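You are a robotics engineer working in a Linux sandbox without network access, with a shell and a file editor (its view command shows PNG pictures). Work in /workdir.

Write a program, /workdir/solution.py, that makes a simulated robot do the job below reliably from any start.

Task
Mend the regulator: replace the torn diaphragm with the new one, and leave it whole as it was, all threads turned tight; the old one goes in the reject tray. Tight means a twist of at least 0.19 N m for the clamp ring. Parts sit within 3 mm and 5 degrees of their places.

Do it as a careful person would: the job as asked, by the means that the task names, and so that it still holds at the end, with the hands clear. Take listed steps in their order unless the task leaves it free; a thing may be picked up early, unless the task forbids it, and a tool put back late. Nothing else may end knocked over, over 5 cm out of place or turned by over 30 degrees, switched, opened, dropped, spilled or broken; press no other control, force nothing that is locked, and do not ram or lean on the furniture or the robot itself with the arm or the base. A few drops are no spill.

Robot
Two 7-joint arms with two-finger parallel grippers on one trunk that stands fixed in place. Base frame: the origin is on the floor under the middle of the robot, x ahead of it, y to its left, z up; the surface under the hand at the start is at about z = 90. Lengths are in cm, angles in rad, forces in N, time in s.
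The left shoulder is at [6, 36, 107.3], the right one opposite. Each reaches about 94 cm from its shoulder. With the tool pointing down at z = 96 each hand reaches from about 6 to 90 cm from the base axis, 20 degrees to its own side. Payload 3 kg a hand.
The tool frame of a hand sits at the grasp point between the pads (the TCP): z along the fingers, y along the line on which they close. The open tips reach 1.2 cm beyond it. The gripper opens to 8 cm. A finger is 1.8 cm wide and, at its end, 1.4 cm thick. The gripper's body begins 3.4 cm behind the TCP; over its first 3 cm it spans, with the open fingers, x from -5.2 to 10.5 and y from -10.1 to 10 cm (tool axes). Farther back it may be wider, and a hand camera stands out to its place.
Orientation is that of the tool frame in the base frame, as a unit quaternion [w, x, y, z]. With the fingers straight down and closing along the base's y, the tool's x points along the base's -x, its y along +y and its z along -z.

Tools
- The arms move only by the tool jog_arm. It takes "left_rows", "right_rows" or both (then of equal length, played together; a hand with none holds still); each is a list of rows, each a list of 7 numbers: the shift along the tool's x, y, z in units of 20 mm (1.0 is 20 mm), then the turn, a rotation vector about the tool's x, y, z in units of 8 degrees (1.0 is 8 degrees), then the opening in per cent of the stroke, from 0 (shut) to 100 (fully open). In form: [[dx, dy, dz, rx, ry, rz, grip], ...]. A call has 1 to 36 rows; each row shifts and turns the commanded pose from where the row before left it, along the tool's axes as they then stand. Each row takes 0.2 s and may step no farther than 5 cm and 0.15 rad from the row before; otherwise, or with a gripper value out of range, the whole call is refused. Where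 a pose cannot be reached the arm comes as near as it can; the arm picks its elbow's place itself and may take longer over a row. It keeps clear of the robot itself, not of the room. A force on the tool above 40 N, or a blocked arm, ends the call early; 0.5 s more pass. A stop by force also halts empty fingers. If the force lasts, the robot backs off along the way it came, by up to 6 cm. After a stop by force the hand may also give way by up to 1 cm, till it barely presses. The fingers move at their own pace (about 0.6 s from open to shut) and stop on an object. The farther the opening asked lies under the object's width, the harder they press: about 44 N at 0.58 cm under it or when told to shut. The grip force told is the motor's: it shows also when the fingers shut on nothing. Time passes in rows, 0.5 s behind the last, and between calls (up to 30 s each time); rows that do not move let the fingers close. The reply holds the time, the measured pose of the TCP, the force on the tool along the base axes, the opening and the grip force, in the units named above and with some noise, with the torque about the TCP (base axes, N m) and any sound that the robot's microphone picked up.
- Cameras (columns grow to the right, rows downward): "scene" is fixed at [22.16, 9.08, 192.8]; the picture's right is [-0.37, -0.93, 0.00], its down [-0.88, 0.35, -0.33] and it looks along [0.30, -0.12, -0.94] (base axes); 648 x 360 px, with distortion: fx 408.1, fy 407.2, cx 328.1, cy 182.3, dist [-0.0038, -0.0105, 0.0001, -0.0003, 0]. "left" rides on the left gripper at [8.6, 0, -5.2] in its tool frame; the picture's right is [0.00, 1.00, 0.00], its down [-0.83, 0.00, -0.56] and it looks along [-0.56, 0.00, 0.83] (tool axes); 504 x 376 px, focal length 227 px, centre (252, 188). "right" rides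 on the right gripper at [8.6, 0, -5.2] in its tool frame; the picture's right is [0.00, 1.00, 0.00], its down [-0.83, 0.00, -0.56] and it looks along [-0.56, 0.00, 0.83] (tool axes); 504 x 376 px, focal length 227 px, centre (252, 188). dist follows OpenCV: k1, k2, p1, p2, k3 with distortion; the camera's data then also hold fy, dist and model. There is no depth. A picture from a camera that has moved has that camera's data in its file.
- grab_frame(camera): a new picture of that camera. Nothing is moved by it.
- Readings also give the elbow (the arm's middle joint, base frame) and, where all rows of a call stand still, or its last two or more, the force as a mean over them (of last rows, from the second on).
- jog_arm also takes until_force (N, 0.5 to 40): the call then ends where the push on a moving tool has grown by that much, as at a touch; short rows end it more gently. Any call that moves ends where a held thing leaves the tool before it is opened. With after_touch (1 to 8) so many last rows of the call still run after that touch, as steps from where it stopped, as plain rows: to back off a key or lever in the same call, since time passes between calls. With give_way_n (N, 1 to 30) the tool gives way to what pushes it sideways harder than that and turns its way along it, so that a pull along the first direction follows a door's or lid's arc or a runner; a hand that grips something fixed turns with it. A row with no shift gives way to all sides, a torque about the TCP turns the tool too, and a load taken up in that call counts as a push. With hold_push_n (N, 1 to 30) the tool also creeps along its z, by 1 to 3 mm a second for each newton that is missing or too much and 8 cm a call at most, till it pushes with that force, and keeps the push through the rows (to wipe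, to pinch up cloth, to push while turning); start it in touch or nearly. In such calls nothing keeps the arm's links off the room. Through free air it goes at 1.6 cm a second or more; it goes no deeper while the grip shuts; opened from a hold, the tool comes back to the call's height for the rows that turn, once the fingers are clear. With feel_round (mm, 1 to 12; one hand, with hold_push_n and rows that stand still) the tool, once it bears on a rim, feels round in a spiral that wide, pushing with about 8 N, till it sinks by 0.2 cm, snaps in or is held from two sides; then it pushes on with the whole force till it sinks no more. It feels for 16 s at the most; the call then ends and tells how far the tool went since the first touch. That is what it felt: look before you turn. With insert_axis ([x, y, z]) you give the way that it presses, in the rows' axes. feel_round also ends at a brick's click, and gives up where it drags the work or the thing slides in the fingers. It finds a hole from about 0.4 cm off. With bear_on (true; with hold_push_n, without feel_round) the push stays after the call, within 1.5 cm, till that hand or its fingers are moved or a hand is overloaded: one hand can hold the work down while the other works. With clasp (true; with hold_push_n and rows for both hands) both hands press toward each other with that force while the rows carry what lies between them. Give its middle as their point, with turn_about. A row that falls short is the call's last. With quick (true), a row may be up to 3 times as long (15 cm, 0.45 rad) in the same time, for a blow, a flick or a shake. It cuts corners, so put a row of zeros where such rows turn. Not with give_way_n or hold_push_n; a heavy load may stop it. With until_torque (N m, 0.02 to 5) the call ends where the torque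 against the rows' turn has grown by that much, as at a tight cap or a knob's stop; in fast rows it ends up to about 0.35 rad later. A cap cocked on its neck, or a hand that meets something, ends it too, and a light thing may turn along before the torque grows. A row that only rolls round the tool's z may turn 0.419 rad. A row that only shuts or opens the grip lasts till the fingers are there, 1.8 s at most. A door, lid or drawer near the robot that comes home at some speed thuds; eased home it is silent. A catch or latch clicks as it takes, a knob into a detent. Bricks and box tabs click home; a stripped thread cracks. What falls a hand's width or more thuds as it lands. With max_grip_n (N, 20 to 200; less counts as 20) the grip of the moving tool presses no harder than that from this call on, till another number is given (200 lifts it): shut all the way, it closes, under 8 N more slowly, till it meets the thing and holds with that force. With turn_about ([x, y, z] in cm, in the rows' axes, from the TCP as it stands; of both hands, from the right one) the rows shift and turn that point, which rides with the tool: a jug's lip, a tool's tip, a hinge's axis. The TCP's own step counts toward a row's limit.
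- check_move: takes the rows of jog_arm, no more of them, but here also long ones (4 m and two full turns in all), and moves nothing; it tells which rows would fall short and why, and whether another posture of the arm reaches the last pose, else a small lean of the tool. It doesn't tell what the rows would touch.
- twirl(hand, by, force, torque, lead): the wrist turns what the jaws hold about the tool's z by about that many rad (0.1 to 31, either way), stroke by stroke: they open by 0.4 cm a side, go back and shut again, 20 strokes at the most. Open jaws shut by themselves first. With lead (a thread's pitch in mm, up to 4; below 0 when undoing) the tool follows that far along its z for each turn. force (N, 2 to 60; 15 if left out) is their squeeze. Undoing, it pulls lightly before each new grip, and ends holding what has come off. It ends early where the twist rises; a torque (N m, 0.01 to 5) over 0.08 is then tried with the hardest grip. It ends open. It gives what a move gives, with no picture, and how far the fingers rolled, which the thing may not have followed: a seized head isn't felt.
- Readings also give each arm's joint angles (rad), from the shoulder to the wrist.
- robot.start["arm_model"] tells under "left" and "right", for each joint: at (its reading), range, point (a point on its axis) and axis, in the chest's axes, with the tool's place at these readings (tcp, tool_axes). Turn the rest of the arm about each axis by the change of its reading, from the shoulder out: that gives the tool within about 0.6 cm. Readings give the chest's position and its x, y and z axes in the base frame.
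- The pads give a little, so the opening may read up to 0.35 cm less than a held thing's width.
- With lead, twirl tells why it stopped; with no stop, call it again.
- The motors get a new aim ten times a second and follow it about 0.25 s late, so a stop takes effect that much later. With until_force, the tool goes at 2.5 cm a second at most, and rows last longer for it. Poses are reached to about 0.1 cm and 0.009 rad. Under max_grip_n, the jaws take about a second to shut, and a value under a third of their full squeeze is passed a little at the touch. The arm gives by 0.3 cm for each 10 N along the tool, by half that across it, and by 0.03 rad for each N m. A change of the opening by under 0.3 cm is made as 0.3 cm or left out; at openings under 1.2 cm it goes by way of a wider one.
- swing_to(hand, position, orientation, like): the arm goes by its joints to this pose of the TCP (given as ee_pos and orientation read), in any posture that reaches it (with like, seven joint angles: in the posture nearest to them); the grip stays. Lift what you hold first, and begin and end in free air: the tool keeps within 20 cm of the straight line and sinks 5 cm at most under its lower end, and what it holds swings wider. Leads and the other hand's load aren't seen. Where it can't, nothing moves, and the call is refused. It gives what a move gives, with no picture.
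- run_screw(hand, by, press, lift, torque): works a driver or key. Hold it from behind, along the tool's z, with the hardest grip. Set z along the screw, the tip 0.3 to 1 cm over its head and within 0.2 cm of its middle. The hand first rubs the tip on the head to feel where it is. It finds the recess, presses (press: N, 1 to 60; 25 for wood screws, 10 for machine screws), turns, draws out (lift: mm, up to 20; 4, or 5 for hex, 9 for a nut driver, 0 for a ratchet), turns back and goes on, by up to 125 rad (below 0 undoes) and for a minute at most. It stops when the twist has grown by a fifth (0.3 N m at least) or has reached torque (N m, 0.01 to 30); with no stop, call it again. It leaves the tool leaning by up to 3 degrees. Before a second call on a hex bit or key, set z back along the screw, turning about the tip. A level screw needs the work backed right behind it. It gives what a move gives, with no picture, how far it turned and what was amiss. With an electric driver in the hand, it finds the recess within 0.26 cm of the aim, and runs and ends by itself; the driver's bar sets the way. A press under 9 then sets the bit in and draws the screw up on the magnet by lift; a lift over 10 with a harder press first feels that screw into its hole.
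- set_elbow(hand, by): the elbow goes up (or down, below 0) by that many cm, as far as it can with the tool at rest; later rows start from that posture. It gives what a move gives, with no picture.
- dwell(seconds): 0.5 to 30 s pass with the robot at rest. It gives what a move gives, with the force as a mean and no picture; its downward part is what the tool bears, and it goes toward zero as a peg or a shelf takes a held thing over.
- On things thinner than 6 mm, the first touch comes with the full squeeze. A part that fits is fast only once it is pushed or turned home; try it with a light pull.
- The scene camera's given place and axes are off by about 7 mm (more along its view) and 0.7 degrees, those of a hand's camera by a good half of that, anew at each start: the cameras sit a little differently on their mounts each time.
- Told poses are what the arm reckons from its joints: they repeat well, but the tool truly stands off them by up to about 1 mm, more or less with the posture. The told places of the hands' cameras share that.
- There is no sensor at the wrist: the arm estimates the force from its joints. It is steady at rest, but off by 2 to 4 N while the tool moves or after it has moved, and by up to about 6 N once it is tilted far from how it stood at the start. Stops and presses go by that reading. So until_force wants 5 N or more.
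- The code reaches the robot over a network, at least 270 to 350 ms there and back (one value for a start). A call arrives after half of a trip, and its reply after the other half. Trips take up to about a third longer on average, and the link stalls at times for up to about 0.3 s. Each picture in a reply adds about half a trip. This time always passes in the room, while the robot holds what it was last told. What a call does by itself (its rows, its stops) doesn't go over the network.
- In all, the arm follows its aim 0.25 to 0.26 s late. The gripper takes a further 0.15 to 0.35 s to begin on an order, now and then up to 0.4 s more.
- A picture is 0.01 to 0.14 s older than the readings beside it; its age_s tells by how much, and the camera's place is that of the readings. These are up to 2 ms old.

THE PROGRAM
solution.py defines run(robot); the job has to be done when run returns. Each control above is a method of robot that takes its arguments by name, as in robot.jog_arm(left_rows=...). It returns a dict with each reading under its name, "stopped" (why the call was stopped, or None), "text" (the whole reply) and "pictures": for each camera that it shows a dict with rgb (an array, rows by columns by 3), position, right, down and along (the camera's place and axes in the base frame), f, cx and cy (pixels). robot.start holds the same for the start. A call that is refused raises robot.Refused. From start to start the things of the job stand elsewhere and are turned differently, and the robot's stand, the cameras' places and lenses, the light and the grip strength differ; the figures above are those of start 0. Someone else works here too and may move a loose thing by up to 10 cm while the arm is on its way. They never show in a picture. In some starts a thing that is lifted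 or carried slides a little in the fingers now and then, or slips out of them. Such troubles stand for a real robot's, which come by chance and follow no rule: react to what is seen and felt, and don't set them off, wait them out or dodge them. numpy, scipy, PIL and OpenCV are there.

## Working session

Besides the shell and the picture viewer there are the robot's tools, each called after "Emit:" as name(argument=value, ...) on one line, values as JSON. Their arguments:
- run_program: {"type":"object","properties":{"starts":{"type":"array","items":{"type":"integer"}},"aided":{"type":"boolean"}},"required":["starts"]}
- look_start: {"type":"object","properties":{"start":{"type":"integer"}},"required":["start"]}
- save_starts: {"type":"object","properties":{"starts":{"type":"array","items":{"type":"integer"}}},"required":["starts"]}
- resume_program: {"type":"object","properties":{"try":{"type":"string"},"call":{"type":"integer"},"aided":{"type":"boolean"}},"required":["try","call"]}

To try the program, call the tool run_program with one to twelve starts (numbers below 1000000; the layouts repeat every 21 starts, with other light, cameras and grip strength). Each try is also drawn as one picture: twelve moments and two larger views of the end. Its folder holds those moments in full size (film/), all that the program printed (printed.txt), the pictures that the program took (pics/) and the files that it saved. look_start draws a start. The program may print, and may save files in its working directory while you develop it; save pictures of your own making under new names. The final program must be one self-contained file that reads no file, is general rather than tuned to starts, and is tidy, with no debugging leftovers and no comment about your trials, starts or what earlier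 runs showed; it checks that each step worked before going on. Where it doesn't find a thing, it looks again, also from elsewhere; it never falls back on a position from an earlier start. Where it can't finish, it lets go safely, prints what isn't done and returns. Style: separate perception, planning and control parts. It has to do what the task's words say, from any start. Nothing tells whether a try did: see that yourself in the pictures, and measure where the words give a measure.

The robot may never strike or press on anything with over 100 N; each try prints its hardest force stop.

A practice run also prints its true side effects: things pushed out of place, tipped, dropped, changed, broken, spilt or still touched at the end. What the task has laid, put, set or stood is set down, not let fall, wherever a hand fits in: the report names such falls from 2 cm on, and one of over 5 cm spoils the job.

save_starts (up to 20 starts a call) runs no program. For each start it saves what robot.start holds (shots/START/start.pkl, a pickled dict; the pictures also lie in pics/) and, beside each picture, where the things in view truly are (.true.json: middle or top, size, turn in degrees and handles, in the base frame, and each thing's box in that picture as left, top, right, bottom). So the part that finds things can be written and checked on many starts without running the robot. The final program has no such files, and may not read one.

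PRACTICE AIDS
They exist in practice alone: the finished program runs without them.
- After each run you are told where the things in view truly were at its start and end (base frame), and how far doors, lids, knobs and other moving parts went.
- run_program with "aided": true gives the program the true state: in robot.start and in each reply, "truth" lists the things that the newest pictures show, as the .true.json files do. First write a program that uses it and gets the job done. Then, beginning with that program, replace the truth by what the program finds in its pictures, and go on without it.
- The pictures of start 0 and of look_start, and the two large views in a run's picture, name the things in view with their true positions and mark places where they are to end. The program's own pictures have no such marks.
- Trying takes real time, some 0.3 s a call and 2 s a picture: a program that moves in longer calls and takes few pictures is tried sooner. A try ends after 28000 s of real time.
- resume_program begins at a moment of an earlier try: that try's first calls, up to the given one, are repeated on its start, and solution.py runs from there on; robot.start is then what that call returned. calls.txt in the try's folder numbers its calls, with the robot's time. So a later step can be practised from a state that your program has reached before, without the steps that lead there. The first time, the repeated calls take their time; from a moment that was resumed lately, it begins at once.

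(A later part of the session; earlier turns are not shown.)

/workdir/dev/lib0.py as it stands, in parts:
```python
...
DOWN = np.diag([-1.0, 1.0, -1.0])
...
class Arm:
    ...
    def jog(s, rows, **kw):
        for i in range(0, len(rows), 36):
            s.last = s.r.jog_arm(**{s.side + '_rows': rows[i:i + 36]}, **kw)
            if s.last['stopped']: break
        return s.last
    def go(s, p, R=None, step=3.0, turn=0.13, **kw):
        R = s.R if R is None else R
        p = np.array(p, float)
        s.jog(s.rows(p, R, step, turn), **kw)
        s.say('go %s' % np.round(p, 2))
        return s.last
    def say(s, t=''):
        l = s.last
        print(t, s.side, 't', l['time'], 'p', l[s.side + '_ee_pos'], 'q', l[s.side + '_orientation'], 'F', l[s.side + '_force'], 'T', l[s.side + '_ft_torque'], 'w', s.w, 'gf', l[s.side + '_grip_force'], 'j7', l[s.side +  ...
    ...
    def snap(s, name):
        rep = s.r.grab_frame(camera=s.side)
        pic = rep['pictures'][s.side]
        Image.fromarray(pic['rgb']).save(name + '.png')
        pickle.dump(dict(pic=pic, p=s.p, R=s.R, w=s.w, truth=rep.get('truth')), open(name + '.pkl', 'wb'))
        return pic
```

```bash
cd /workdir; ls runs/003_start12 runs/003_start12/*/; head -c 4000 runs/003_start12/printed.txt; cat runs/003_start12/calls.txt | head; cat > dev/mont.py <<'EOF'
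import sys
from PIL import Image
out=sys.argv[1]; cols=int(sys.argv[2]); sc=float(sys.argv[3]); rot=int(sys.argv[4]); fs=sys.argv[5:]
ims=[Image.open(f).convert('RGB').rotate(rot) for f in fs]
w,h=int(ims[0].width*sc),int(ims[0].height*sc)
W=Image.new('RGB',(w*cols,h*((len(ims)+cols-1)//cols)))
for i,m in enumerate(ims): W.paste(m.resize((w,h),Image.LANCZOS),((i%cols)*w,(i//cols)*h))
W.save(out)
EOF
python3 dev/mont.py /tmp/m.png 2 2 180 runs/003_start12/leaf{0,1,2,3}.png;  python3 dev/mont.py /tmp/m2.png 2 2 180 runs/003_start12/{dia0,reg0,reg1,reg2}.png
```

```text
runs/003_start12:
calls.txt
dia0.pkl
dia0.png
film
film.png
leaf0.pkl
leaf0.png
leaf1.pkl
leaf1.png
leaf2.pkl
leaf2.png
leaf3.pkl
leaf3.png
leaf4.pkl
leaf4.png
pics
printed.txt
reg0.pkl
reg0.png
reg1.pkl
reg1.png
reg2.pkl
reg2.png
solution.py

runs/003_start12/film/:
00_0s.png
01_6s.png
02_6s.png
03_12s.png
04_19s.png
05_19s.png
06_26s.png
07_26s.png
08_32s.png
09_38s.png
10_38s.png
11_40s.png

runs/003_start12/pics/:
000_left.json
000_left.png
000_right.json
000_right.png
000_scene.json
000_scene.png
003_right.json
003_right.png
006_right.json
006_right.png
008_right.json
008_right.png
011_right.json
011_right.png
014_right.json
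014_right.png
018_right.json
018_right.png
023_right.json
023_right.png
026_right.json
026_right.png
031_right.json
031_right.png
{'new diaphragm': {'name': 'new diaphragm', 'centre': [59.1, -19.9, 90.9], 'size': [4.4, 4.4, 1.9], 'yaw': 86.0, 'tilt': 0, 'foot_top_z': [90.0, 91.9]}, 'regulator bonnet': {'name': 'regulator bonnet', 'centre': [60.0, -3.0, 102.0], 'size': [4.5, 4.5, 8.3], 'yaw': -90.0, 'tilt': 0, 'foot_top_z': [97.8, 106.1]}, 'clamp ring': {'name': 'clamp ring', 'centre': [60.0, -3.0, 98.4], 'size': [6.0, 6.0, 1.5], 'yaw': -90.0, 'tilt': 0, 'foot_top_z': [97.7, 99.2]}, 'reject tray': {'name': 'reject tray', 'centre': [53.0, 22.0, 91.5], 'size': [14.0, 11.0, 3.0], 'yaw': -90.0, 'tilt': 0, 'foot_top_z': [90.0, 93.0]}, 'leaflet': {'name': 'leaflet', 'centre': [79.1, -10.5, 103.3], 'size': [42.0, 19.3, 26.5], 'yaw': -93.0, 'tilt': 0, 'foot_top_z': [90.0, 116.5]}}
go [ 52. -25. 125.] right t 1.5 p [51.96, -24.95, 124.98] q [0.222, 0.001, 0.975, -0.001] F [0.1, 1.1, -0.7] T [-0.1, 0.05, 0.14] w 8.01 gf 0.2 j7 0.251 stop None pics []
time: 1.5
left_ee_pos: [48.1, 23.83, 132.87]
left_orientation: [-0.001, 0.0, 1.0, 0.0]
left_force: [-0.5, 1.2, 1.2]
left_ft_torque: [-0.06, -0.1, 0.14]
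left_gripper_width: 8.01
left_grip_force: 0.0
left_joint angles: [0.134, -0.312, 0.115, 1.737, 0.035, 1.717, 0.248]
left_elbow: [4.01, 35.3, 139.91]
right_ee_pos: [51.96, -24.95, 124.98]
right_orientation: [0.222, 0.001, 0.975, -0.001]
right_force: [0.1, 1.1, -0.7]
right_ft_torque: [-0.1, 0.05, 0.14]
right_gripper_width: 8.01
right_grip_force: 0.2
right_joint angles: [0.094, -0.531, 0.143, 2.276, -0.038, 0.956, 0.251]
right_elbow: [-3.0, -35.71, 138.7]
right joints allow a turn about the tool's z of: [2.618, -4.538]
chest position: [0.04, 0.01, 107.28]
chest axes: [[1.0, -0.0001, -0.0002], [0.0001, 1.0, -0.0001], [0.0002, 0.0001, 1.0]]
dict_keys(['stopped', 'text', 'time', 'left_ee_pos', 'left_orientation', 'left_force', 'left_ft_torque', 'left_gripper_width', 'left_grip_force', 'left_joint angles', 'left_elbow', 'right_ee_pos', 'right_orientation', 'right_force', 'right_ft_torque', 'right_gripper_width', 'right_grip_force', 'right_joint angles', 'right_elbow', "right joints allow a turn about the tool's z of", 'chest position', 'chest axes', 'truth', 'pictures'])
go [ 72.54 -23.   118.54] right t 3.9 p [72.6, -23.02, 118.75] q [0.223, -0.003, 0.975, 0.0] F [-0.2, 1.5, 0.5] T [-0.12, -0.01, 0.09] w 8.01 gf 0.1 j7 0.284 stop None pics []
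go [ 72.54 -10.5  118.54] right t 6.2 p [72.59, -10.55, 118.47] q [0.223, 0.002, 0.975, -0.001] F [1.0, 0.1, -1.2] T [0.13, -0.04, 0.06] w 8.01 gf 0.0 j7 0.546 stop None pics []
go [ 72.54   2.   118.54] right t 8.5 p [72.54, 1.96, 118.53] q [0.223, 0.002, 0.975, -0.002] F [0.0, 0.2, 0.1] T [-0.08, 0.02, 0.16] w 8.01 gf 0.1 j7 0.723 stop None pics []
go [ 67.54 -23.   107.54] right t 11.8 p [67.69, -22.87, 107.43] q [0.225, 0.001, 0.974, 0.005] F [0.7, 0.6, -0.6] T [0.01, 0.21, 0.23] w 8.01 gf 0.1 j7 0.365 stop None pics []
go [ 55. -20. 122.] right t 14.8 p [54.97, -20.01, 122.01] q [0.223, -0.002, 0.975, -0.002] F [0.0, 1.3, -0.1] T [-0.11, 0.11, -0.01] w 8.01 gf 0.0 j7 0.372 stop None pics []
go [ 59.01 -10.5  117.04] right t 16.5 p [59.08, -10.4, 117.01] q [0.222, -0.001, 0.975, 0.0] F [1.4, 1.5, -0.3] T [-0.19, 0.05, 0.07] w 8.01 gf 0.0 j7 0.609 stop None pics []
go [ 58. -18. 115.] right t 18.8 p [57.94, -18.12, 115.01] q [0.003, -0.001, 1.0, 0.0] F [-0.1, 0.1, 0.8] T [-0.02, 0.03, 0.06] w 8.01 gf 0.0 j7 0.325 stop None pics []
go [ 58.13 -19.9   99.85] right t 20.8 p [58.05, -19.86, 99.86] q [-0.001, -0.001, 1.0, 0.0] F [0.9, -0.5, -0.4] T [-0.12, 0.07, 0.09] w 8.01 gf 0.0 j7 0.314 stop None pics []
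go [ 58. -18. 115.] right t 23.4 p [58.07, -18.0, 114.91] q [0.0, 0.003, 1.0, 0.0] F [0.1, 0.2, 0.5] T [-0.08, -0.1, 0.08] w 8.01 gf 0.0 j7 0.332 stop None pics []
go [ 58. -15. 115.] right t 26.2 p [58.05, -15.04, 115.01] q [-0.001, -0.566, 0.825, -0.001] F [1.4, -0.4, -0.3] T [0.01, 0.06, 0.06] w 8.01 gf 0.0 j7 -0.819 stop None pics []
go [ 58.63  -6.53 111.98] right t 28.6 p [58.59, -6.63, 112.08] q [0.001, -0.564, 0.826, 0.003] F [1 1.5 s jog_arm
2 3.9 s jog_arm
3 4.2 s grab_frame
4 6.2 s jog_arm
5 6.5 s grab_frame
6 8.5 s jog_arm
7 8.8 s grab_frame
8 11.8 s jog_arm
9 12.1 s grab_frame
10 14.8 s jog_arm
```

View /tmp/m.png

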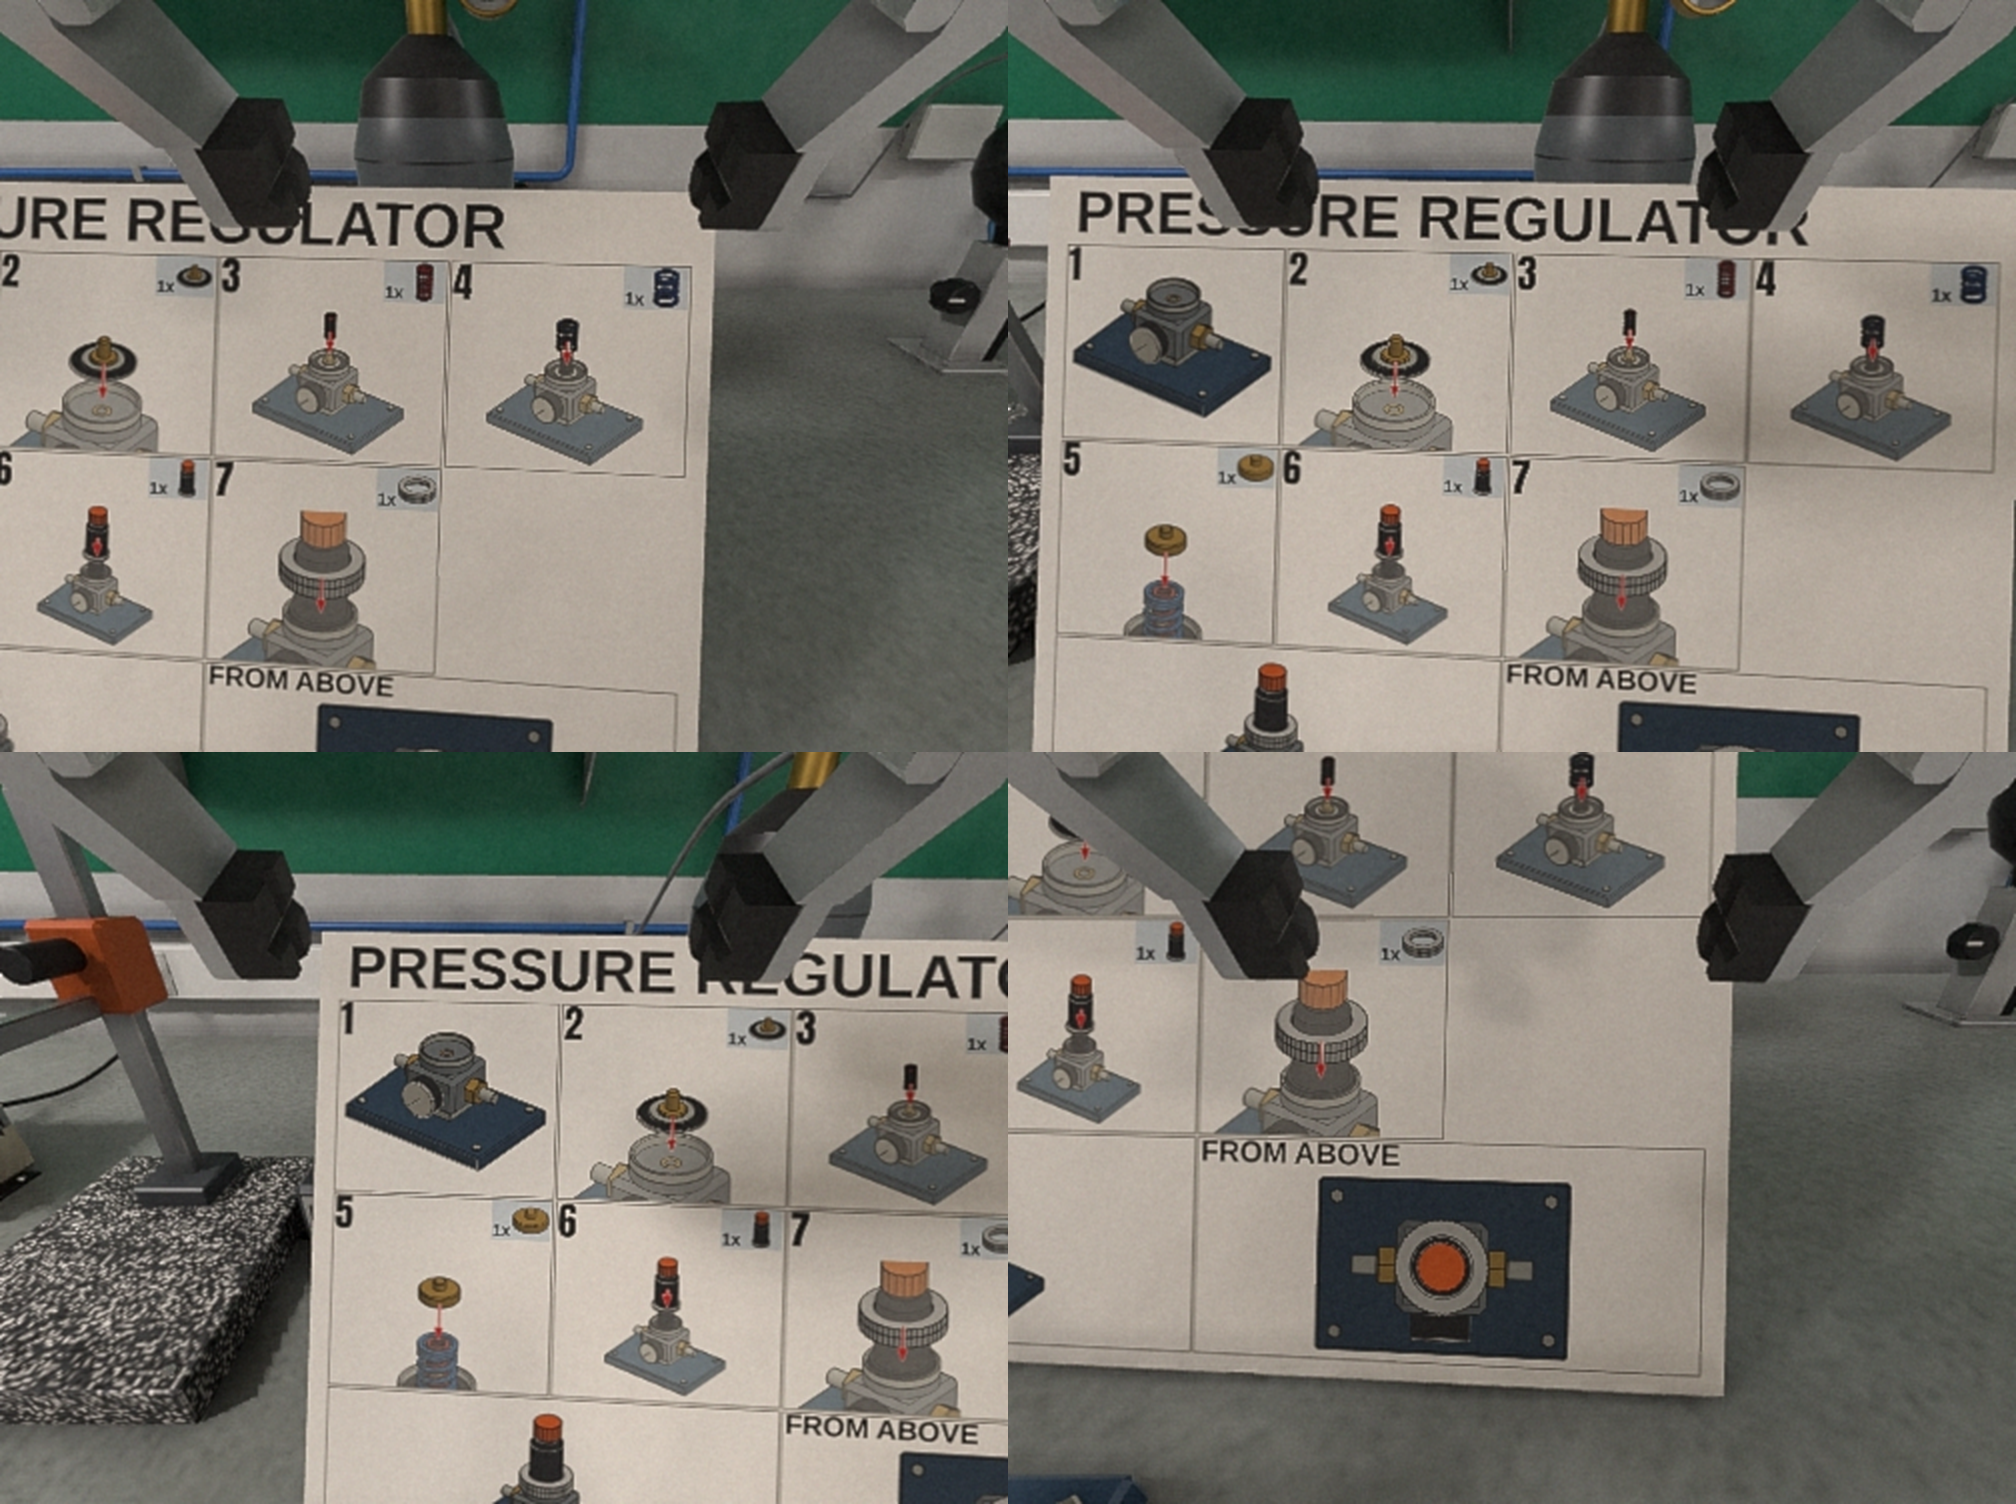

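View /tmp/m2.png

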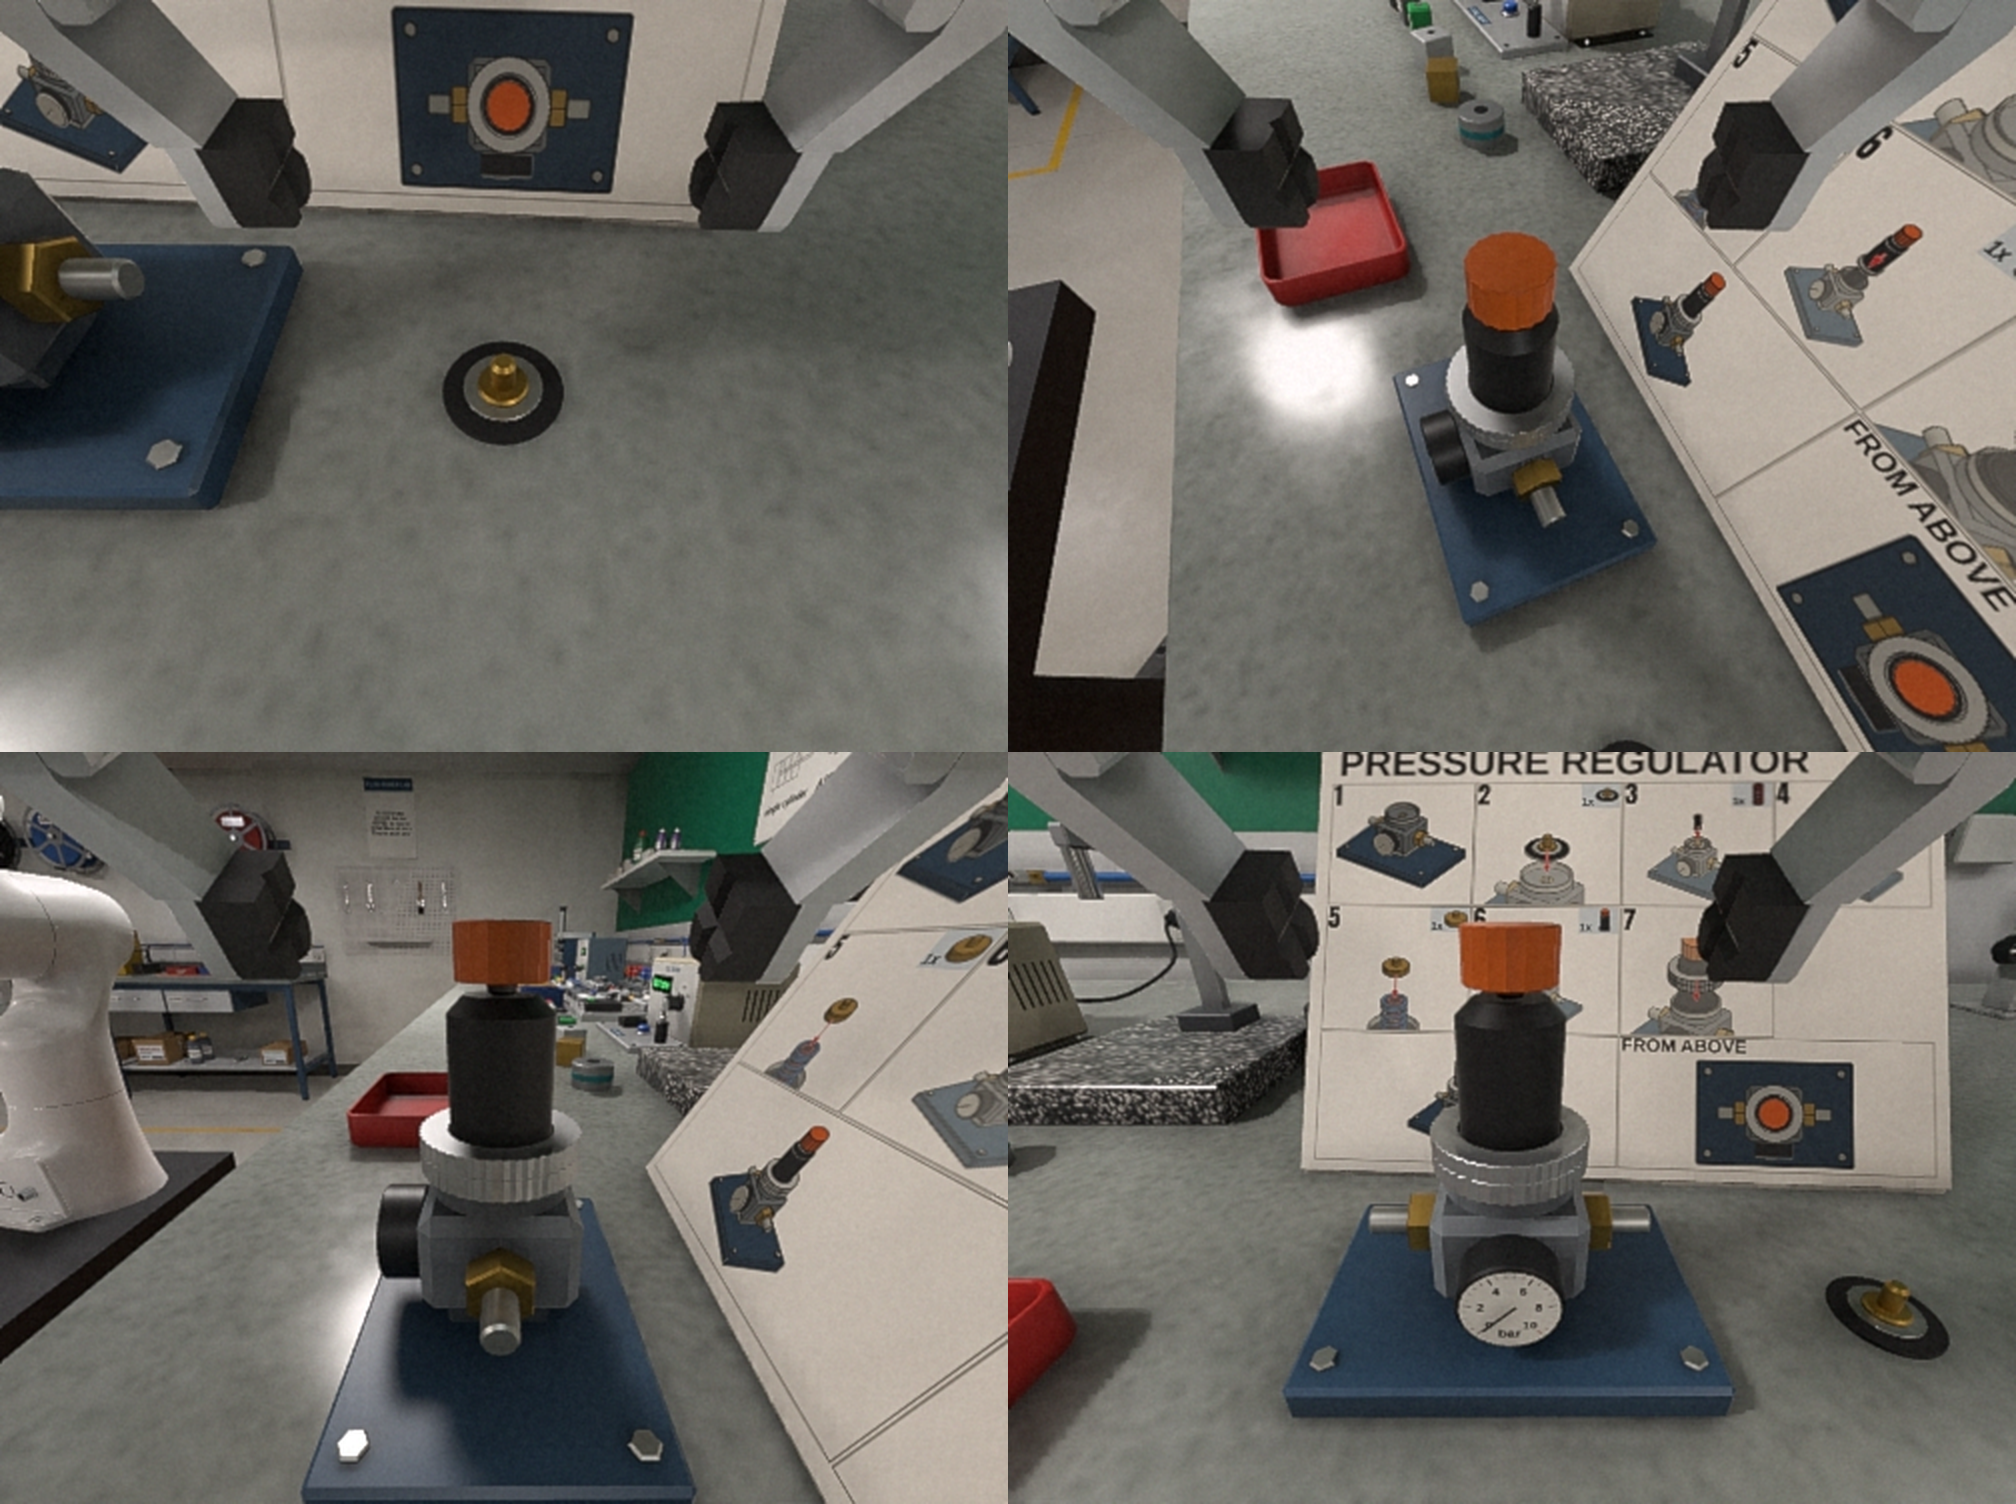

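```bash
cd /workdir; cat > dev/kin.py <<'EOF'
import numpy as np, pickle
from scipy.spatial.transform import Rotation as Rot
from scipy.optimize import least_squares
from lib0 import *
S=pickle.load(open('/workdir/shots/0/start.pkl','rb'))
class Chain:
    def __init__(s,side):
        m=S['arm_model'][side]
        s.at=np.array(m['at']); s.rng=np.array(m['range']); s.pt=np.array(m['point'])+[0,0,107.3]; s.ax=np.array(m['axis']); s.ax/=np.linalg.norm(s.ax,axis=1)[:,None]
        s.tcp=np.array(m['tcp'])+[0,0,107.3]; s.R0=np.array(m['tool_axes']).T
    def fk(s,q):
        R=np.eye(3); t=np.zeros(3); pts=[]; axs=[]
        for i in range(7):
            pts.append(R@s.pt[i]+t); axs.append(R@s.ax[i])
            Ri=cv2.Rodrigues(s.ax[i]*(q[i]-s.at[i]))[0]
            t=t+R@(s.pt[i]-Ri@s.pt[i]); R=R@Ri
        return R@s.tcp+t, R@s.R0, np.array(pts), np.array(axs)
    def ik(s,p,R,q,it=60):
        q=q.copy()
        for _ in range(it):
            P,RR,pts,axs=s.fk(q)
            e=np.r_[(p-P)/30,cv2.Rodrigues(R@RR.T)[0].ravel()]
            if np.linalg.norm(e)<1e-4: return q,True
            J=np.vstack([np.cross(axs,P-pts).T/30,axs.T])
            dq=J.T@np.linalg.solve(J@J.T+1e-3*np.eye(6),e)
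            dq*=min(1,0.4/np.abs(dq).max())
            q=np.clip(q+dq,s.rng[:,0],s.rng[:,1])
        return q,False
def side_R(az,pitch):
    z=np.array([np.cos(az)*np.cos(pitch),np.sin(az)*np.cos(pitch),-np.sin(pitch)])
    x=np.array([np.cos(az)*np.sin(pitch),np.sin(az)*np.sin(pitch),np.cos(pitch)])
    return np.c_[x,np.cross(z,x),z]
if __name__=='__main__':
  np.set_printoptions(precision=2,suppress=True,linewidth=150)
  for side,sg in (('left',-1),('right',1)):
    c=Chain(side)
    for reg in ([60,-3],[60,-13],[60,2],[70,7],[75,-8]):
        p=np.r_[reg,98.8]
        # from vertical rolled posture, tilt to mid azimuth, then sweep
        for q7 in (-2.9,):
            az0=sg*np.radians(35)
            q,ok=c.ik(p+[-10,-sg*10,20],side_R(az0,np.pi/2),np.array([.4,0,.1,1.8,0,1.3,q7]))
            for ph in np.linspace(np.pi/2,np.radians(25),10): q,ok=c.ik(p+[-10,-sg*10,20],side_R(az0,ph),q)
            for k in np.linspace(1,0,8): q,ok=c.ik(p+k*np.array([-10,-sg*10,20]),side_R(az0,np.radians(25)),q)
            print(side,reg,ok,q)
            for d in (-1,1):
                qq=q.copy()
                for a in range(0,90,5):
                    q2,ok=c.ik(p,side_R(az0+d*np.radians(a),np.radians(25)),qq)
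                    if not ok: break
                    qq=q2
                    if a in (40,): print('     az',round(np.degrees(az0)+d*a),qq,'elb',c.fk(qq)[2][3],'wr',c.fk(qq)[2][5])
                print('   limit',round(np.degrees(az0)+d*a),qq)
EOF
cd dev; python3 kin.py
```

```text
left [60, -3] False [ 0.83  0.47 -0.23  2.28 -0.05 -0.58 -3.  ]
   limit -35 [ 0.83  0.47 -0.23  2.28 -0.05 -0.58 -3.  ]
   limit -35 [ 0.83  0.47 -0.23  2.28 -0.05 -0.58 -3.  ]
left [60, -13] False [-1.76 -0.74  2.37  2.04 -0.14 -0.58 -2.52]
   limit -35 [-1.76 -0.74  2.37  2.04 -0.14 -0.58 -2.52]
   limit -35 [-1.76 -0.74  2.37  2.04 -0.14 -0.58 -2.52]
left [60, 2] False [ 0.56  0.41 -0.04  2.39 -0.12 -0.58 -3.08]
   limit -35 [ 0.56  0.41 -0.04  2.39 -0.12 -0.58 -3.08]
   limit -35 [ 0.56  0.41 -0.04  2.39 -0.12 -0.58 -3.08]
left [70, 7] False [ 2.85 -0.69 -2.36  2.15 -0.02 -0.58 -3.65]
   limit -35 [ 2.85 -0.69 -2.36  2.15 -0.02 -0.58 -3.65]
   limit -35 [ 2.85 -0.69 -2.36  2.15 -0.02 -0.58 -3.65]
left [75, -8] True [ 0.3   0.83  0.41  1.63  0.25 -0.44 -3.65]
   limit -70 [-0.34  1.31  1.17  1.54 -0.79  0.07 -3.65]
     az 5 [ 1.53  1.56 -1.41  1.48  1.1   0.31 -2.65] elb [ 15.3    4.71 106.28] wr [ 52.69  -5.8  100.51]
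   limit 50 [ 1.21  1.67 -1.76  0.74  0.67  1.32 -1.75]
right [60, -3] False [ 2.86 -0.56 -2.28  2.4   0.17 -0.58 -3.65]
   limit 35 [ 2.86 -0.56 -2.28  2.4   0.17 -0.58 -3.65]
   limit 35 [ 2.86 -0.56 -2.28  2.4   0.17 -0.58 -3.65]
right [60, -13] False [ 2.48 -0.57 -2.11  2.56 -0.08 -0.58 -3.65]
   limit 35 [ 2.48 -0.57 -2.11  2.56 -0.08 -0.58 -3.65]
   limit 35 [ 2.48 -0.57 -2.11  2.56 -0.08 -0.58 -3.65]
right [60, 2] False [ 0.8   0.46 -0.22  2.31 -0.07 -0.58 -3.  ]
   limit 35 [ 0.8   0.46 -0.22  2.31 -0.07 -0.58 -3.  ]
   limit 35 [ 0.8   0.46 -0.22  2.31 -0.07 -0.58 -3.  ]
right [70, 7] False [ 2.86 -0.74 -2.42  2.    0.32 -0.58 -3.65]
   limit 35 [ 2.86 -0.74 -2.42  2.    0.32 -0.58 -3.65]
   limit 35 [ 2.86 -0.74 -2.42  2.    0.32 -0.58 -3.65]
right [75, -8] True [ 2.85 -0.77 -2.39  1.98 -0.08 -0.5  -3.65]
   limit 30 [ 2.85 -0.77 -2.39  1.98 -0.08 -0.5  -3.65]
   limit 65 [ 2.4  -1.3  -1.9   1.84 -0.89  0.07 -3.65]
```

```bash
cd /workdir/dev; cat > kin2.py <<'EOF'
from kin import *
np.set_printoptions(precision=2,suppress=True,linewidth=150)
rng=np.random.default_rng(0)
import sys
for side,sg in (('left',-1),('right',1)):
  c=Chain(side)
  for reg in ([60,-3],[70,-3]):
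    p=np.r_[reg,98.8]
    for up in (1,-1):
      print(side,reg,'cam up' if up>0 else 'cam down')
      for az in range(-20,141,20):
        R=side_R(sg*np.radians(az),np.radians(28))@np.diag([up,up,1])
        sols=[]
        for k in range(40):
            q0=rng.uniform(c.rng[:,0],c.rng[:,1]); q0[1]=abs(q0[1]); q0[0]*=0.5
            q,ok=c.ik(p,R,q0,40)
            if ok and q[1]>0:
                pts=c.fk(q)[2]
                if pts[3][2]>106 and pts[5][2]>100:
                    sols.append((np.min(np.r_[q-c.rng[:,0],c.rng[:,1]-q]),q,pts[3],pts[5]))
        sols.sort(key=lambda s:-s[0])
        if sols: s=sols[0]; print('  az',sg*az,len(sols),'m %.2f'%s[0],s[1],'elb',s[2].round(),'wr',s[3].round())
        else: print('  az',sg*az,'none')
EOF
time python3 kin2.py
```

```text
left [60, -3] cam up
  az 20 14 m 1.08 [ 0.44  0.4   0.41  1.96 -1.57  1.06 -0.94] elb [ 22.  25. 133.] wr [ 43.  -2. 113.]
  az 0 22 m 0.98 [ 0.87  0.31 -0.19  2.06 -1.81  0.58 -0.86] elb [ 18.  24. 135.] wr [ 44.   4. 114.]
  az -20 11 m 0.52 [ 0.09  0.34  0.55  2.06 -2.34  0.44 -0.79] elb [ 23.  30. 135.] wr [ 48.   8. 114.]
  az -40 9 m 0.38 [ 1.89  0.93 -1.33  2.11  2.48  0.63  1.39] elb [  5.   8. 125.] wr [ 41.   2. 110.]
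  az -60 21 m 0.75 [0.22 0.32 0.42 2.03 2.11 0.36 0.67] elb [ 22.  29. 135.] wr [ 48.   7. 115.]
  az -80 17 m 1.00 [0.48 0.32 0.03 2.04 1.66 0.75 0.92] elb [ 22.  28. 135.] wr [ 50.  11. 113.]
  az -100 9 m 1.15 [ 1.02  0.53 -0.71  1.88  1.57  1.32  0.93] elb [ 22.  21. 131.] wr [ 56.  14. 113.]
  az -120 12 m 1.14 [ 0.55  0.59 -0.22  1.63  1.18  1.47  0.91] elb [ 28.  25. 129.] wr [ 62.  14. 113.]
  az -140 16 m 0.94 [ 0.44  0.79 -0.11  1.27  0.96  1.77  0.88] elb [ 32.  25. 124.] wr [ 68.  12. 113.]
left [60, -3] cam down
  az 20 2 m 0.54 [ 1.97  1.19 -1.36  2.08  0.22  0.32  1.23] elb [  2.   5. 118.] wr [ 39.  -2. 106.]
  az 0 10 m 0.27 [ 1.75  1.1  -1.36  1.67 -2.58 -0.31 -2.52] elb [  9.   6. 120.] wr [ 45.  -8. 115.]
  az -20 6 m 0.37 [-0.67  1.22  1.48  2.19 -2.49  1.06  1.63] elb [ 35.  48. 118.] wr [ 46.  11. 109.]
  az -40 5 m 0.37 [-0.71  1.17  1.4   2.1  -2.49  0.57  1.44] elb [ 34.  49. 118.] wr [ 51.  16. 108.]
  az -60 16 m 0.74 [ 0.9   0.3  -0.31  2.07  2.13  0.52 -2.32] elb [ 18.  24. 135.] wr [ 47.   7. 114.]
  az -80 15 m 1.00 [ 0.22  0.34  0.32  2.03  1.6   0.68 -2.23] elb [ 23.  30. 134.] wr [ 50.  11. 113.]
  az -100 13 m 1.16 [ 0.9   0.49 -0.56  1.88  1.52  1.26 -2.21] elb [ 22.  22. 132.] wr [ 56.  14. 113.]
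  az -120 15 m 1.13 [ 0.11  0.6   0.33  1.65  0.94  1.29 -2.15] elb [ 30.  31. 129.] wr [ 62.  15. 113.]
  az -140 17 m 0.94 [ 0.4   0.78 -0.05  1.27  0.93  1.75 -2.25] elb [ 32.  25. 124.] wr [ 68.  12. 113.]
left [70, -3] cam up
  az 20 12 m 1.16 [ 0.67  0.57  0.01  1.67 -1.46  0.87 -1.08] elb [ 25.  21. 129.] wr [ 52.  -1. 112.]
  az 0 16 m 1.03 [ 0.47  0.51  0.14  1.76 -1.83  0.57 -1.03] elb [ 26.  25. 131.] wr [ 54.   5. 113.]
  az -20 19 m 0.57 [-0.1   0.64  0.71  1.75 -2.29  0.42 -1.1 ] elb [ 30.  33. 129.] wr [ 57.  10. 112.]
  az -40 16 m 0.52 [-0.53  1.17  1.24  1.73 -2.34  0.35 -1.85] elb [ 36.  44. 117.] wr [ 61.  16. 106.]
  az -60 14 m 0.98 [0.35 0.52 0.21 1.75 1.81 0.4  0.96] elb [ 27.  27. 131.] wr [ 56.   7. 113.]
  az -80 15 m 1.00 [ 0.59  0.56 -0.21  1.69  1.58  0.9   1.08] elb [ 27.  24. 130.] wr [ 60.  12. 112.]
  az -100 10 m 0.99 [ 0.69  0.74 -0.48  1.46  1.49  1.36  1.06] elb [ 29.  22. 126.] wr [ 65.  14. 112.]
  az -120 13 m 0.81 [0.27 0.92 0.07 1.07 0.99 1.53 1.12] elb [ 35.  27. 120.] wr [ 71.  15. 112.]
  az -140 none
left [70, -3] cam down
  az 20 5 m 0.32 [ 1.69  1.41 -1.38  1.74  0.66  0.41  0.9 ] elb [ 10.   4. 111.] wr [ 48.  -4. 104.]
  az 0 12 m 0.39 [-0.43  1.26  1.42  1.86 -2.43  1.29  1.69] elb [ 37.  41. 116.] wr [ 52.   6. 109.]
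  az -20 9 m 0.22 [-0.32  0.8   1.    1.79 -2.32  0.57  1.86] elb [ 33.  38. 126.] wr [ 57.  11. 111.]
  az -40 13 m 0.48 [ 0.9   0.56 -0.35  1.69  2.38  0.25 -2.28] elb [ 23.  20. 130.] wr [ 54.   2. 114.]
  az -60 17 m 0.99 [ 0.61  0.51 -0.1   1.76  1.87  0.51 -2.14] elb [ 25.  24. 131.] wr [ 56.   7. 113.]
  az -80 11 m 1.16 [ 0.63  0.57 -0.25  1.69  1.6   0.91 -2.07] elb [ 26.  24. 130.] wr [ 60.  12. 112.]
  az -100 6 m 1.02 [ 0.1   0.71  0.34  1.49  1.04  1.05 -2.  ] elb [ 32.  31. 126.] wr [ 65.  15. 112.]
  az -120 15 m 0.80 [ 0.22  0.93  0.16  1.07  0.92  1.5  -2.01] elb [ 35.  28. 120.] wr [ 71.  15. 112.]
  az -140 none
right [60, -3] cam up
  az -20 18 m 0.92 [ 0.58  0.27  0.14  2.11 -1.58  0.91 -0.89] elb [ 19. -26. 136.] wr [ 43.  -4. 113.]
  az 0 15 m 0.89 [ 1.43  0.33 -0.89  2.15 -1.92  0.37 -0.68] elb [ 14. -22. 135.] wr [ 45.  -9. 115.]
  az 20 12 m 0.43 [-0.66  0.55  1.23  2.21 -2.44  0.6  -1.02] elb [ 26. -41. 133.] wr [ 47. -16. 113.]
  az 40 6 m 0.38 [ 1.93  1.03 -1.45  2.27  2.49  0.82  1.43] elb [  4.  -7. 123.] wr [ 41.  -8. 110.]
  az 60 20 m 0.84 [-0.09  0.26  0.63  2.16  2.02  0.42  0.68] elb [ 21. -33. 136.] wr [ 48. -13. 115.]
  az 80 18 m 0.91 [0.35 0.26 0.05 2.13 1.6  0.83 0.89] elb [ 21. -30. 136.] wr [ 51. -17. 113.]
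  az 100 20 m 1.08 [ 0.9   0.45 -0.67  1.96  1.48  1.35  0.87] elb [ 22. -24. 133.] wr [ 56. -20. 114.]
  az 120 16 m 1.20 [ 0.32  0.52 -0.05  1.71  1.06  1.46  0.87] elb [ 28. -29. 131.] wr [ 62. -20. 114.]
  az 140 17 m 1.00 [ 0.46  0.73 -0.24  1.37  0.97  1.84  0.78] elb [ 31. -26. 126.] wr [ 68. -18. 114.]
right [60, -3] cam down
  az -20 4 m 0.51 [ 1.99  1.22 -1.37  2.22  0.49  0.21  0.99] elb [  1.  -5. 117.] wr [ 38.  -3. 104.]
  az 0 8 m 0.48 [ 1.84  1.02 -1.17  1.98  2.2  -0.1  -1.01] elb [  6.  -6. 121.] wr [ 40.   4. 104.]
  az 20 8 m 0.35 [ 1.96  1.1  -1.38  2.15  2.52  0.39 -1.45] elb [  3.  -6. 120.] wr [ 39.  -1. 108.]
  az 40 9 m 0.39 [ 1.91  0.92 -1.41  2.25  2.48  0.76 -1.8 ] elb [  5.  -9. 126.] wr [ 41.  -8. 110.]
  az 60 12 m 0.84 [-0.2   0.29  0.75  2.15  2.02  0.39 -2.49] elb [ 22. -33. 136.] wr [ 48. -13. 115.]
  az 80 16 m 0.91 [ 0.28  0.26  0.13  2.13  1.59  0.81 -2.26] elb [ 21. -31. 136.] wr [ 51. -17. 113.]
  az 100 13 m 1.08 [ 0.93  0.46 -0.7   1.96  1.49  1.36 -2.27] elb [ 22. -23. 133.] wr [ 56. -20. 114.]
  az 120 19 m 1.21 [ 0.26  0.52  0.02  1.72  1.03  1.44 -2.26] elb [ 28. -30. 131.] wr [ 62. -20. 113.]
  az 140 19 m 1.02 [ 0.24  0.71  0.07  1.38  0.81  1.74 -2.3 ] elb [ 32. -29. 126.] wr [ 68. -18. 114.]
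right [70, -3] cam up
  az -20 14 m 1.21 [ 0.8   0.48 -0.24  1.82 -1.47  0.72 -1.02] elb [ 23. -22. 132.] wr [ 52.  -5. 113.]
  az 0 22 m 0.95 [ 0.7   0.44 -0.23  1.86 -1.91  0.4  -0.87] elb [ 23. -24. 132.] wr [ 54. -10. 114.]
  az 20 12 m 0.46 [-0.5   0.77  1.06  1.89 -2.4   0.51 -1.25] elb [ 31. -42. 127.] wr [ 57. -17. 111.]
  az 40 16 m 0.54 [ 1.12  0.54 -0.69  1.87  2.32  0.44  0.99] elb [ 20. -19. 131.] wr [ 53.  -8. 113.]
  az 60 19 m 1.07 [0.3  0.44 0.15 1.87 1.79 0.51 0.94] elb [ 25. -29. 132.] wr [ 56. -13. 113.]
  az 80 11 m 1.05 [ 0.42  0.5  -0.11  1.78  1.51  0.93  1.03] elb [ 27. -28. 131.] wr [ 60. -18. 113.]
  az 100 12 m 1.06 [ 0.54  0.67 -0.38  1.55  1.39  1.37  1.01] elb [ 29. -25. 127.] wr [ 65. -20. 113.]
  az 120 17 m 0.88 [ 0.23  0.85 -0.    1.18  1.01  1.6   1.03] elb [ 34. -29. 122.] wr [ 72. -21. 112.]
  az 140 none
right [70, -3] cam down
  az -20 6 m 0.43 [ 1.69  1.3  -1.32  1.91  0.62  0.25  0.84] elb [ 10.  -4. 114.] wr [ 48.  -2. 103.]
  az 0 12 m 0.51 [ 1.63  1.22 -1.2   1.8   1.8   0.08 -0.53] elb [ 12.  -5. 115.] wr [ 48.   1. 102.]
  az 20 7 m 0.40 [-0.64  1.    1.27  1.93 -2.42  0.67  1.67] elb [ 33. -46. 122.] wr [ 56. -17. 109.]
  az 40 9 m 0.53 [ 1.37  0.69 -0.99  1.91  2.33  0.57 -1.97] elb [ 17. -14. 129.] wr [ 52.  -7. 112.]
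  az 60 17 m 1.03 [ 0.46  0.43 -0.04  1.87  1.83  0.57 -2.18] elb [ 25. -27. 133.] wr [ 56. -13. 113.]
  az 80 14 m 1.23 [ 0.35  0.49 -0.02  1.78  1.47  0.9  -2.11] elb [ 27. -29. 131.] wr [ 60. -18. 113.]
  az 100 15 m 1.09 [ 0.11  0.64  0.2   1.56  1.1   1.16 -2.08] elb [ 31. -32. 128.] wr [ 65. -20. 112.]
  az 120 15 m 0.87 [ 0.07  0.86  0.26  1.19  0.84  1.51 -2.06] elb [ 35. -32. 122.] wr [ 71. -21. 112.]
  az 140 none
real	0m12.756s
user	0m12.911s
sys	0m0.044s
```

```bash
cd /workdir; cat >> dev/lib0.py <<'EOF'

def side_R(az,pitch):
    az, pitch = np.radians(az), np.radians(pitch)
    z=np.array([np.cos(az)*np.cos(pitch),np.sin(az)*np.cos(pitch),-np.sin(pitch)])
    x=np.array([np.cos(az)*np.sin(pitch),np.sin(az)*np.sin(pitch),np.cos(pitch)])
    return np.c_[x,np.cross(z,x),z]
def quat(R):
    q = Rot.from_matrix(R).as_quat(); return [float(q[3]), float(q[0]), float(q[1]), float(q[2])]
def path_rows(p0, R0, poses):
    out = []
    for p, R, g in poses:
        out.append([float(v) for v in (*(R0.T @ (p - p0) / 2.0), *(np.degrees(Rot.from_matrix(R0.T @ R).as_rotvec()) / 8.0), g)])
        p0, R0 = p, R
    return out
def truth(rep, name):
    for t in rep['truth']:
        if t['name'] == name and 'centre' in t: return t
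EOF
cat > dev/e2.py <<'EOF'
def run(robot):
    a = Arm(robot, 'left'); b = Arm(robot, 'right')
    b.go([45, -45, 125], DOWN)
    a.last = b.last
    tgt = np.array([45, 15, 125.])
    a.go(tgt, DOWN)
    for i in range(3):
        a.jog([[0,0,0,0,0,0,100]]); a.say('zero')
    for i in range(4):
        a.go(tgt, DOWN)
    for i in range(4):
        a.jog([[0.025,0,0,0,0,0,100]]); a.say('0.5mm')
    for i in range(3):
        a.jog([[0,0,0,0,0,0.05,100]]); a.say('0.4deg')
    a.last = robot.dwell(seconds=1); a.say('dwell')
    c = np.array([60, -3, 98.75])
    R = side_R(20, 25)
    a.last = robot.swing_to(hand='left', position=list(c + [-8, -3, 15]), orientation=quat(R), like=[0.44,0.4,0.41,1.96,-1.57,1.06,-0.94])
    print(a.last['text'])
    a.go(c + [-8, -3, 1], R)
    print(a.last['text'])
    a.snap('side0')
    a.go(c - R[:, 2] * 0.34, R, step=1.0, until_force=10)
    a.go(c - R[:, 2] * 0.34, R, step=1.0)
    print(a.last['text'])
    a.snap('side1')
    for azs in (range(20, 121, 5), range(20, -61, -5)):
        poses = [(c - side_R(az, 25)[:, 2] * 0.34, side_R(az, 25), 100) for az in azs]
        print(robot.check_move(left_rows=path_rows(a.p, a.R, poses))['text'])
EOF
cat dev/lib0.py dev/e2.py > solution.py
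```

```text
(no output)
```

Emit:
run_program(starts=[0], aided=true)

```text
start 0: the program ran to its end; ended at 33 s after 25 calls; force stops 0; side effects: none; picture: runs/004_start0/film.png
truly, at the start (base frame, cm): new diaphragm middle [50.9, -16.9, 90.9], turned 58.0 degrees; regulator bonnet middle [60.0, -3.0, 102.0], turned -90.0 degrees; clamp ring middle [60.0, -3.0, 98.4], turned -90.0 degrees; reject tray top [53.0, 22.0, 90.4], turned -90.0 degrees; height gauge slider middle [95.1, 30.0, 112.7], slid to 0.0 (shut 0.0, open 12.9); leaflet middle [81.6, -27.4, 103.3], turned -97.0 degrees; reject tray middle [53.0, 22.0, 91.5], turned -90.0 degrees; cylinder piston middle [71.0, 34.0, 91.5], turned -90.0 degrees; brass test block middle [70.0, 45.0, 91.8], turned -110.0 degrees
truly, at the end (base frame, cm): new diaphragm middle [50.9, -16.9, 90.9], turned 58.0 degrees; regulator bonnet middle [60.0, -3.0, 102.0], turned -90.0 degrees; clamp ring middle [60.0, -3.0, 98.4], turned -90.0 degrees; reject tray top [53.0, 22.0, 90.4], turned -90.0 degrees; reject tray middle [53.0, 22.0, 91.5], turned -90.0 degrees; leaflet middle [81.6, -27.4, 103.3], turned -97.0 degrees; cylinder piston middle [71.0, 34.0, 91.5], turned -90.0 degrees
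truly, parts that move: height gauge slider slides from 0 (shut) to 129 (open) mm: 0 at the start, 0 to 0 on the way, 0 at the end
ght_joint angles: [-0.031, -0.496, -0.147, 2.1, -0.07, 1.532, -0.157]
right_elbow: [-1.89, -37.01, 139.0]
chest position: [-0.01, -0.0, 107.31]
chest axes: [[1.0, -0.0001, 0.0], [0.0001, 1.0, 0.0], [0.0, 0.0, 1.0]]
go [52.   -6.   99.75] left t 25.9 p [51.91, -6.02, 99.74] q [-0.092, 0.83, 0.146, 0.53] F [-0.7, -1.2, -0.3] T [-0.06, -0.17, 0.06] w 7.99 gf 0.0 j7 -0.859 stop None pics []
time: 25.9
left_ee_pos: [51.91, -6.02, 99.74]
left_orientation: [-0.092, 0.83, 0.146, 0.53]
left_force: [-0.7, -1.2, -0.3]
left_ft_torque: [-0.06, -0.17, 0.06]
left_gripper_width: 7.99
left_grip_force: 0.0
left_joint angles: [0.48, 0.34, 0.539, 2.063, -1.531, 1.232, -0.859]
left_elbow: [19.31, 24.31, 134.71]
right_ee_pos: [44.94, -44.97, 125.05]
right_orientation: [0.0, 0.0, 1.0, 0.0]
right_force: [-0.7, -0.5, 1.3]
right_ft_torque: [0.01, -0.2, 0.21]
right_gripper_width: 7.99
right_grip_force: 0.1
right_joint angles: [-0.031, -0.496, -0.147, 2.1, -0.07, 1.532, -0.157]
right_elbow: [-1.89, -37.01, 139.0]
left joints allow a turn about the tool's z of: [2.618, -2.793]
chest position: [-0.02, 0.01, 107.31]
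chest axes: [[1.0, 0.0, 0.0001], [0.0, 1.0, -0.0001], [-0.0001, 0.0001, 1.0]]
go [59.71 -3.11 98.89] left t 30.7 p [59.7, -3.06, 98.84] q [-0.096, 0.832, 0.148, 0.527] F [-0.7, 0.4, 0.1] T [-0.14, -0.06, -0.1] w 7.99 gf 0.1 j7 -0.908 stop None pics []
go [59.71 -3.11 98.89] left t 31.7 p [59.78, -3.08, 98.93] q [-0.093, 0.83, 0.146, 0.53] F [-0.5, 0.8, -0.1] T [-0.19, -0.05, -0.16] w 7.99 gf 0.0 j7 -0.901 stop None pics []
time: 31.7
left_ee_pos: [59.78, -3.08, 98.93]
left_orientation: [-0.093, 0.83, 0.146, 0.53]
left_force: [-0.5, 0.8, -0.1]
left_ft_torque: [-0.19, -0.05, -0.16]
left_gripper_width: 7.99
left_grip_force: 0.0
left_joint angles: [0.41, 0.414, 0.459, 1.972, -1.628, 1.124, -0.901]
left_elbow: [22.41, 24.88, 133.3]
right_ee_pos: [44.96, -44.99, 125.04]
right_orientation: [0.0, 0.0, 1.0, 0.0]
right_force: [-1.4, -2.1, 0.5]
right_ft_torque: [0.14, -0.27, 0.24]
right_gripper_width: 7.99
right_grip_force: 0.1
right_joint angles: [-0.031, -0.494, -0.147, 2.1, -0.07, 1.532, -0.157]
right_elbow: [-1.89, -37.01, 139.0]
left joints allow a turn about the tool's z of: [2.618, -2.967]
chest position: [-0.01, -0.0, 107.31]
chest axes: [[1.0, 0.0, 0.0], [0.0, 1.0, 0.0], [0.0, 0.0, 1.0]]
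left hand would fall short: row 15, 16, 17, 18, 19, 20, 21 (row 15: the arm is stretched; short by 0.1 cm and 0.07 rad; no clear posture reaches the last pose from here)
every row is in reach
```

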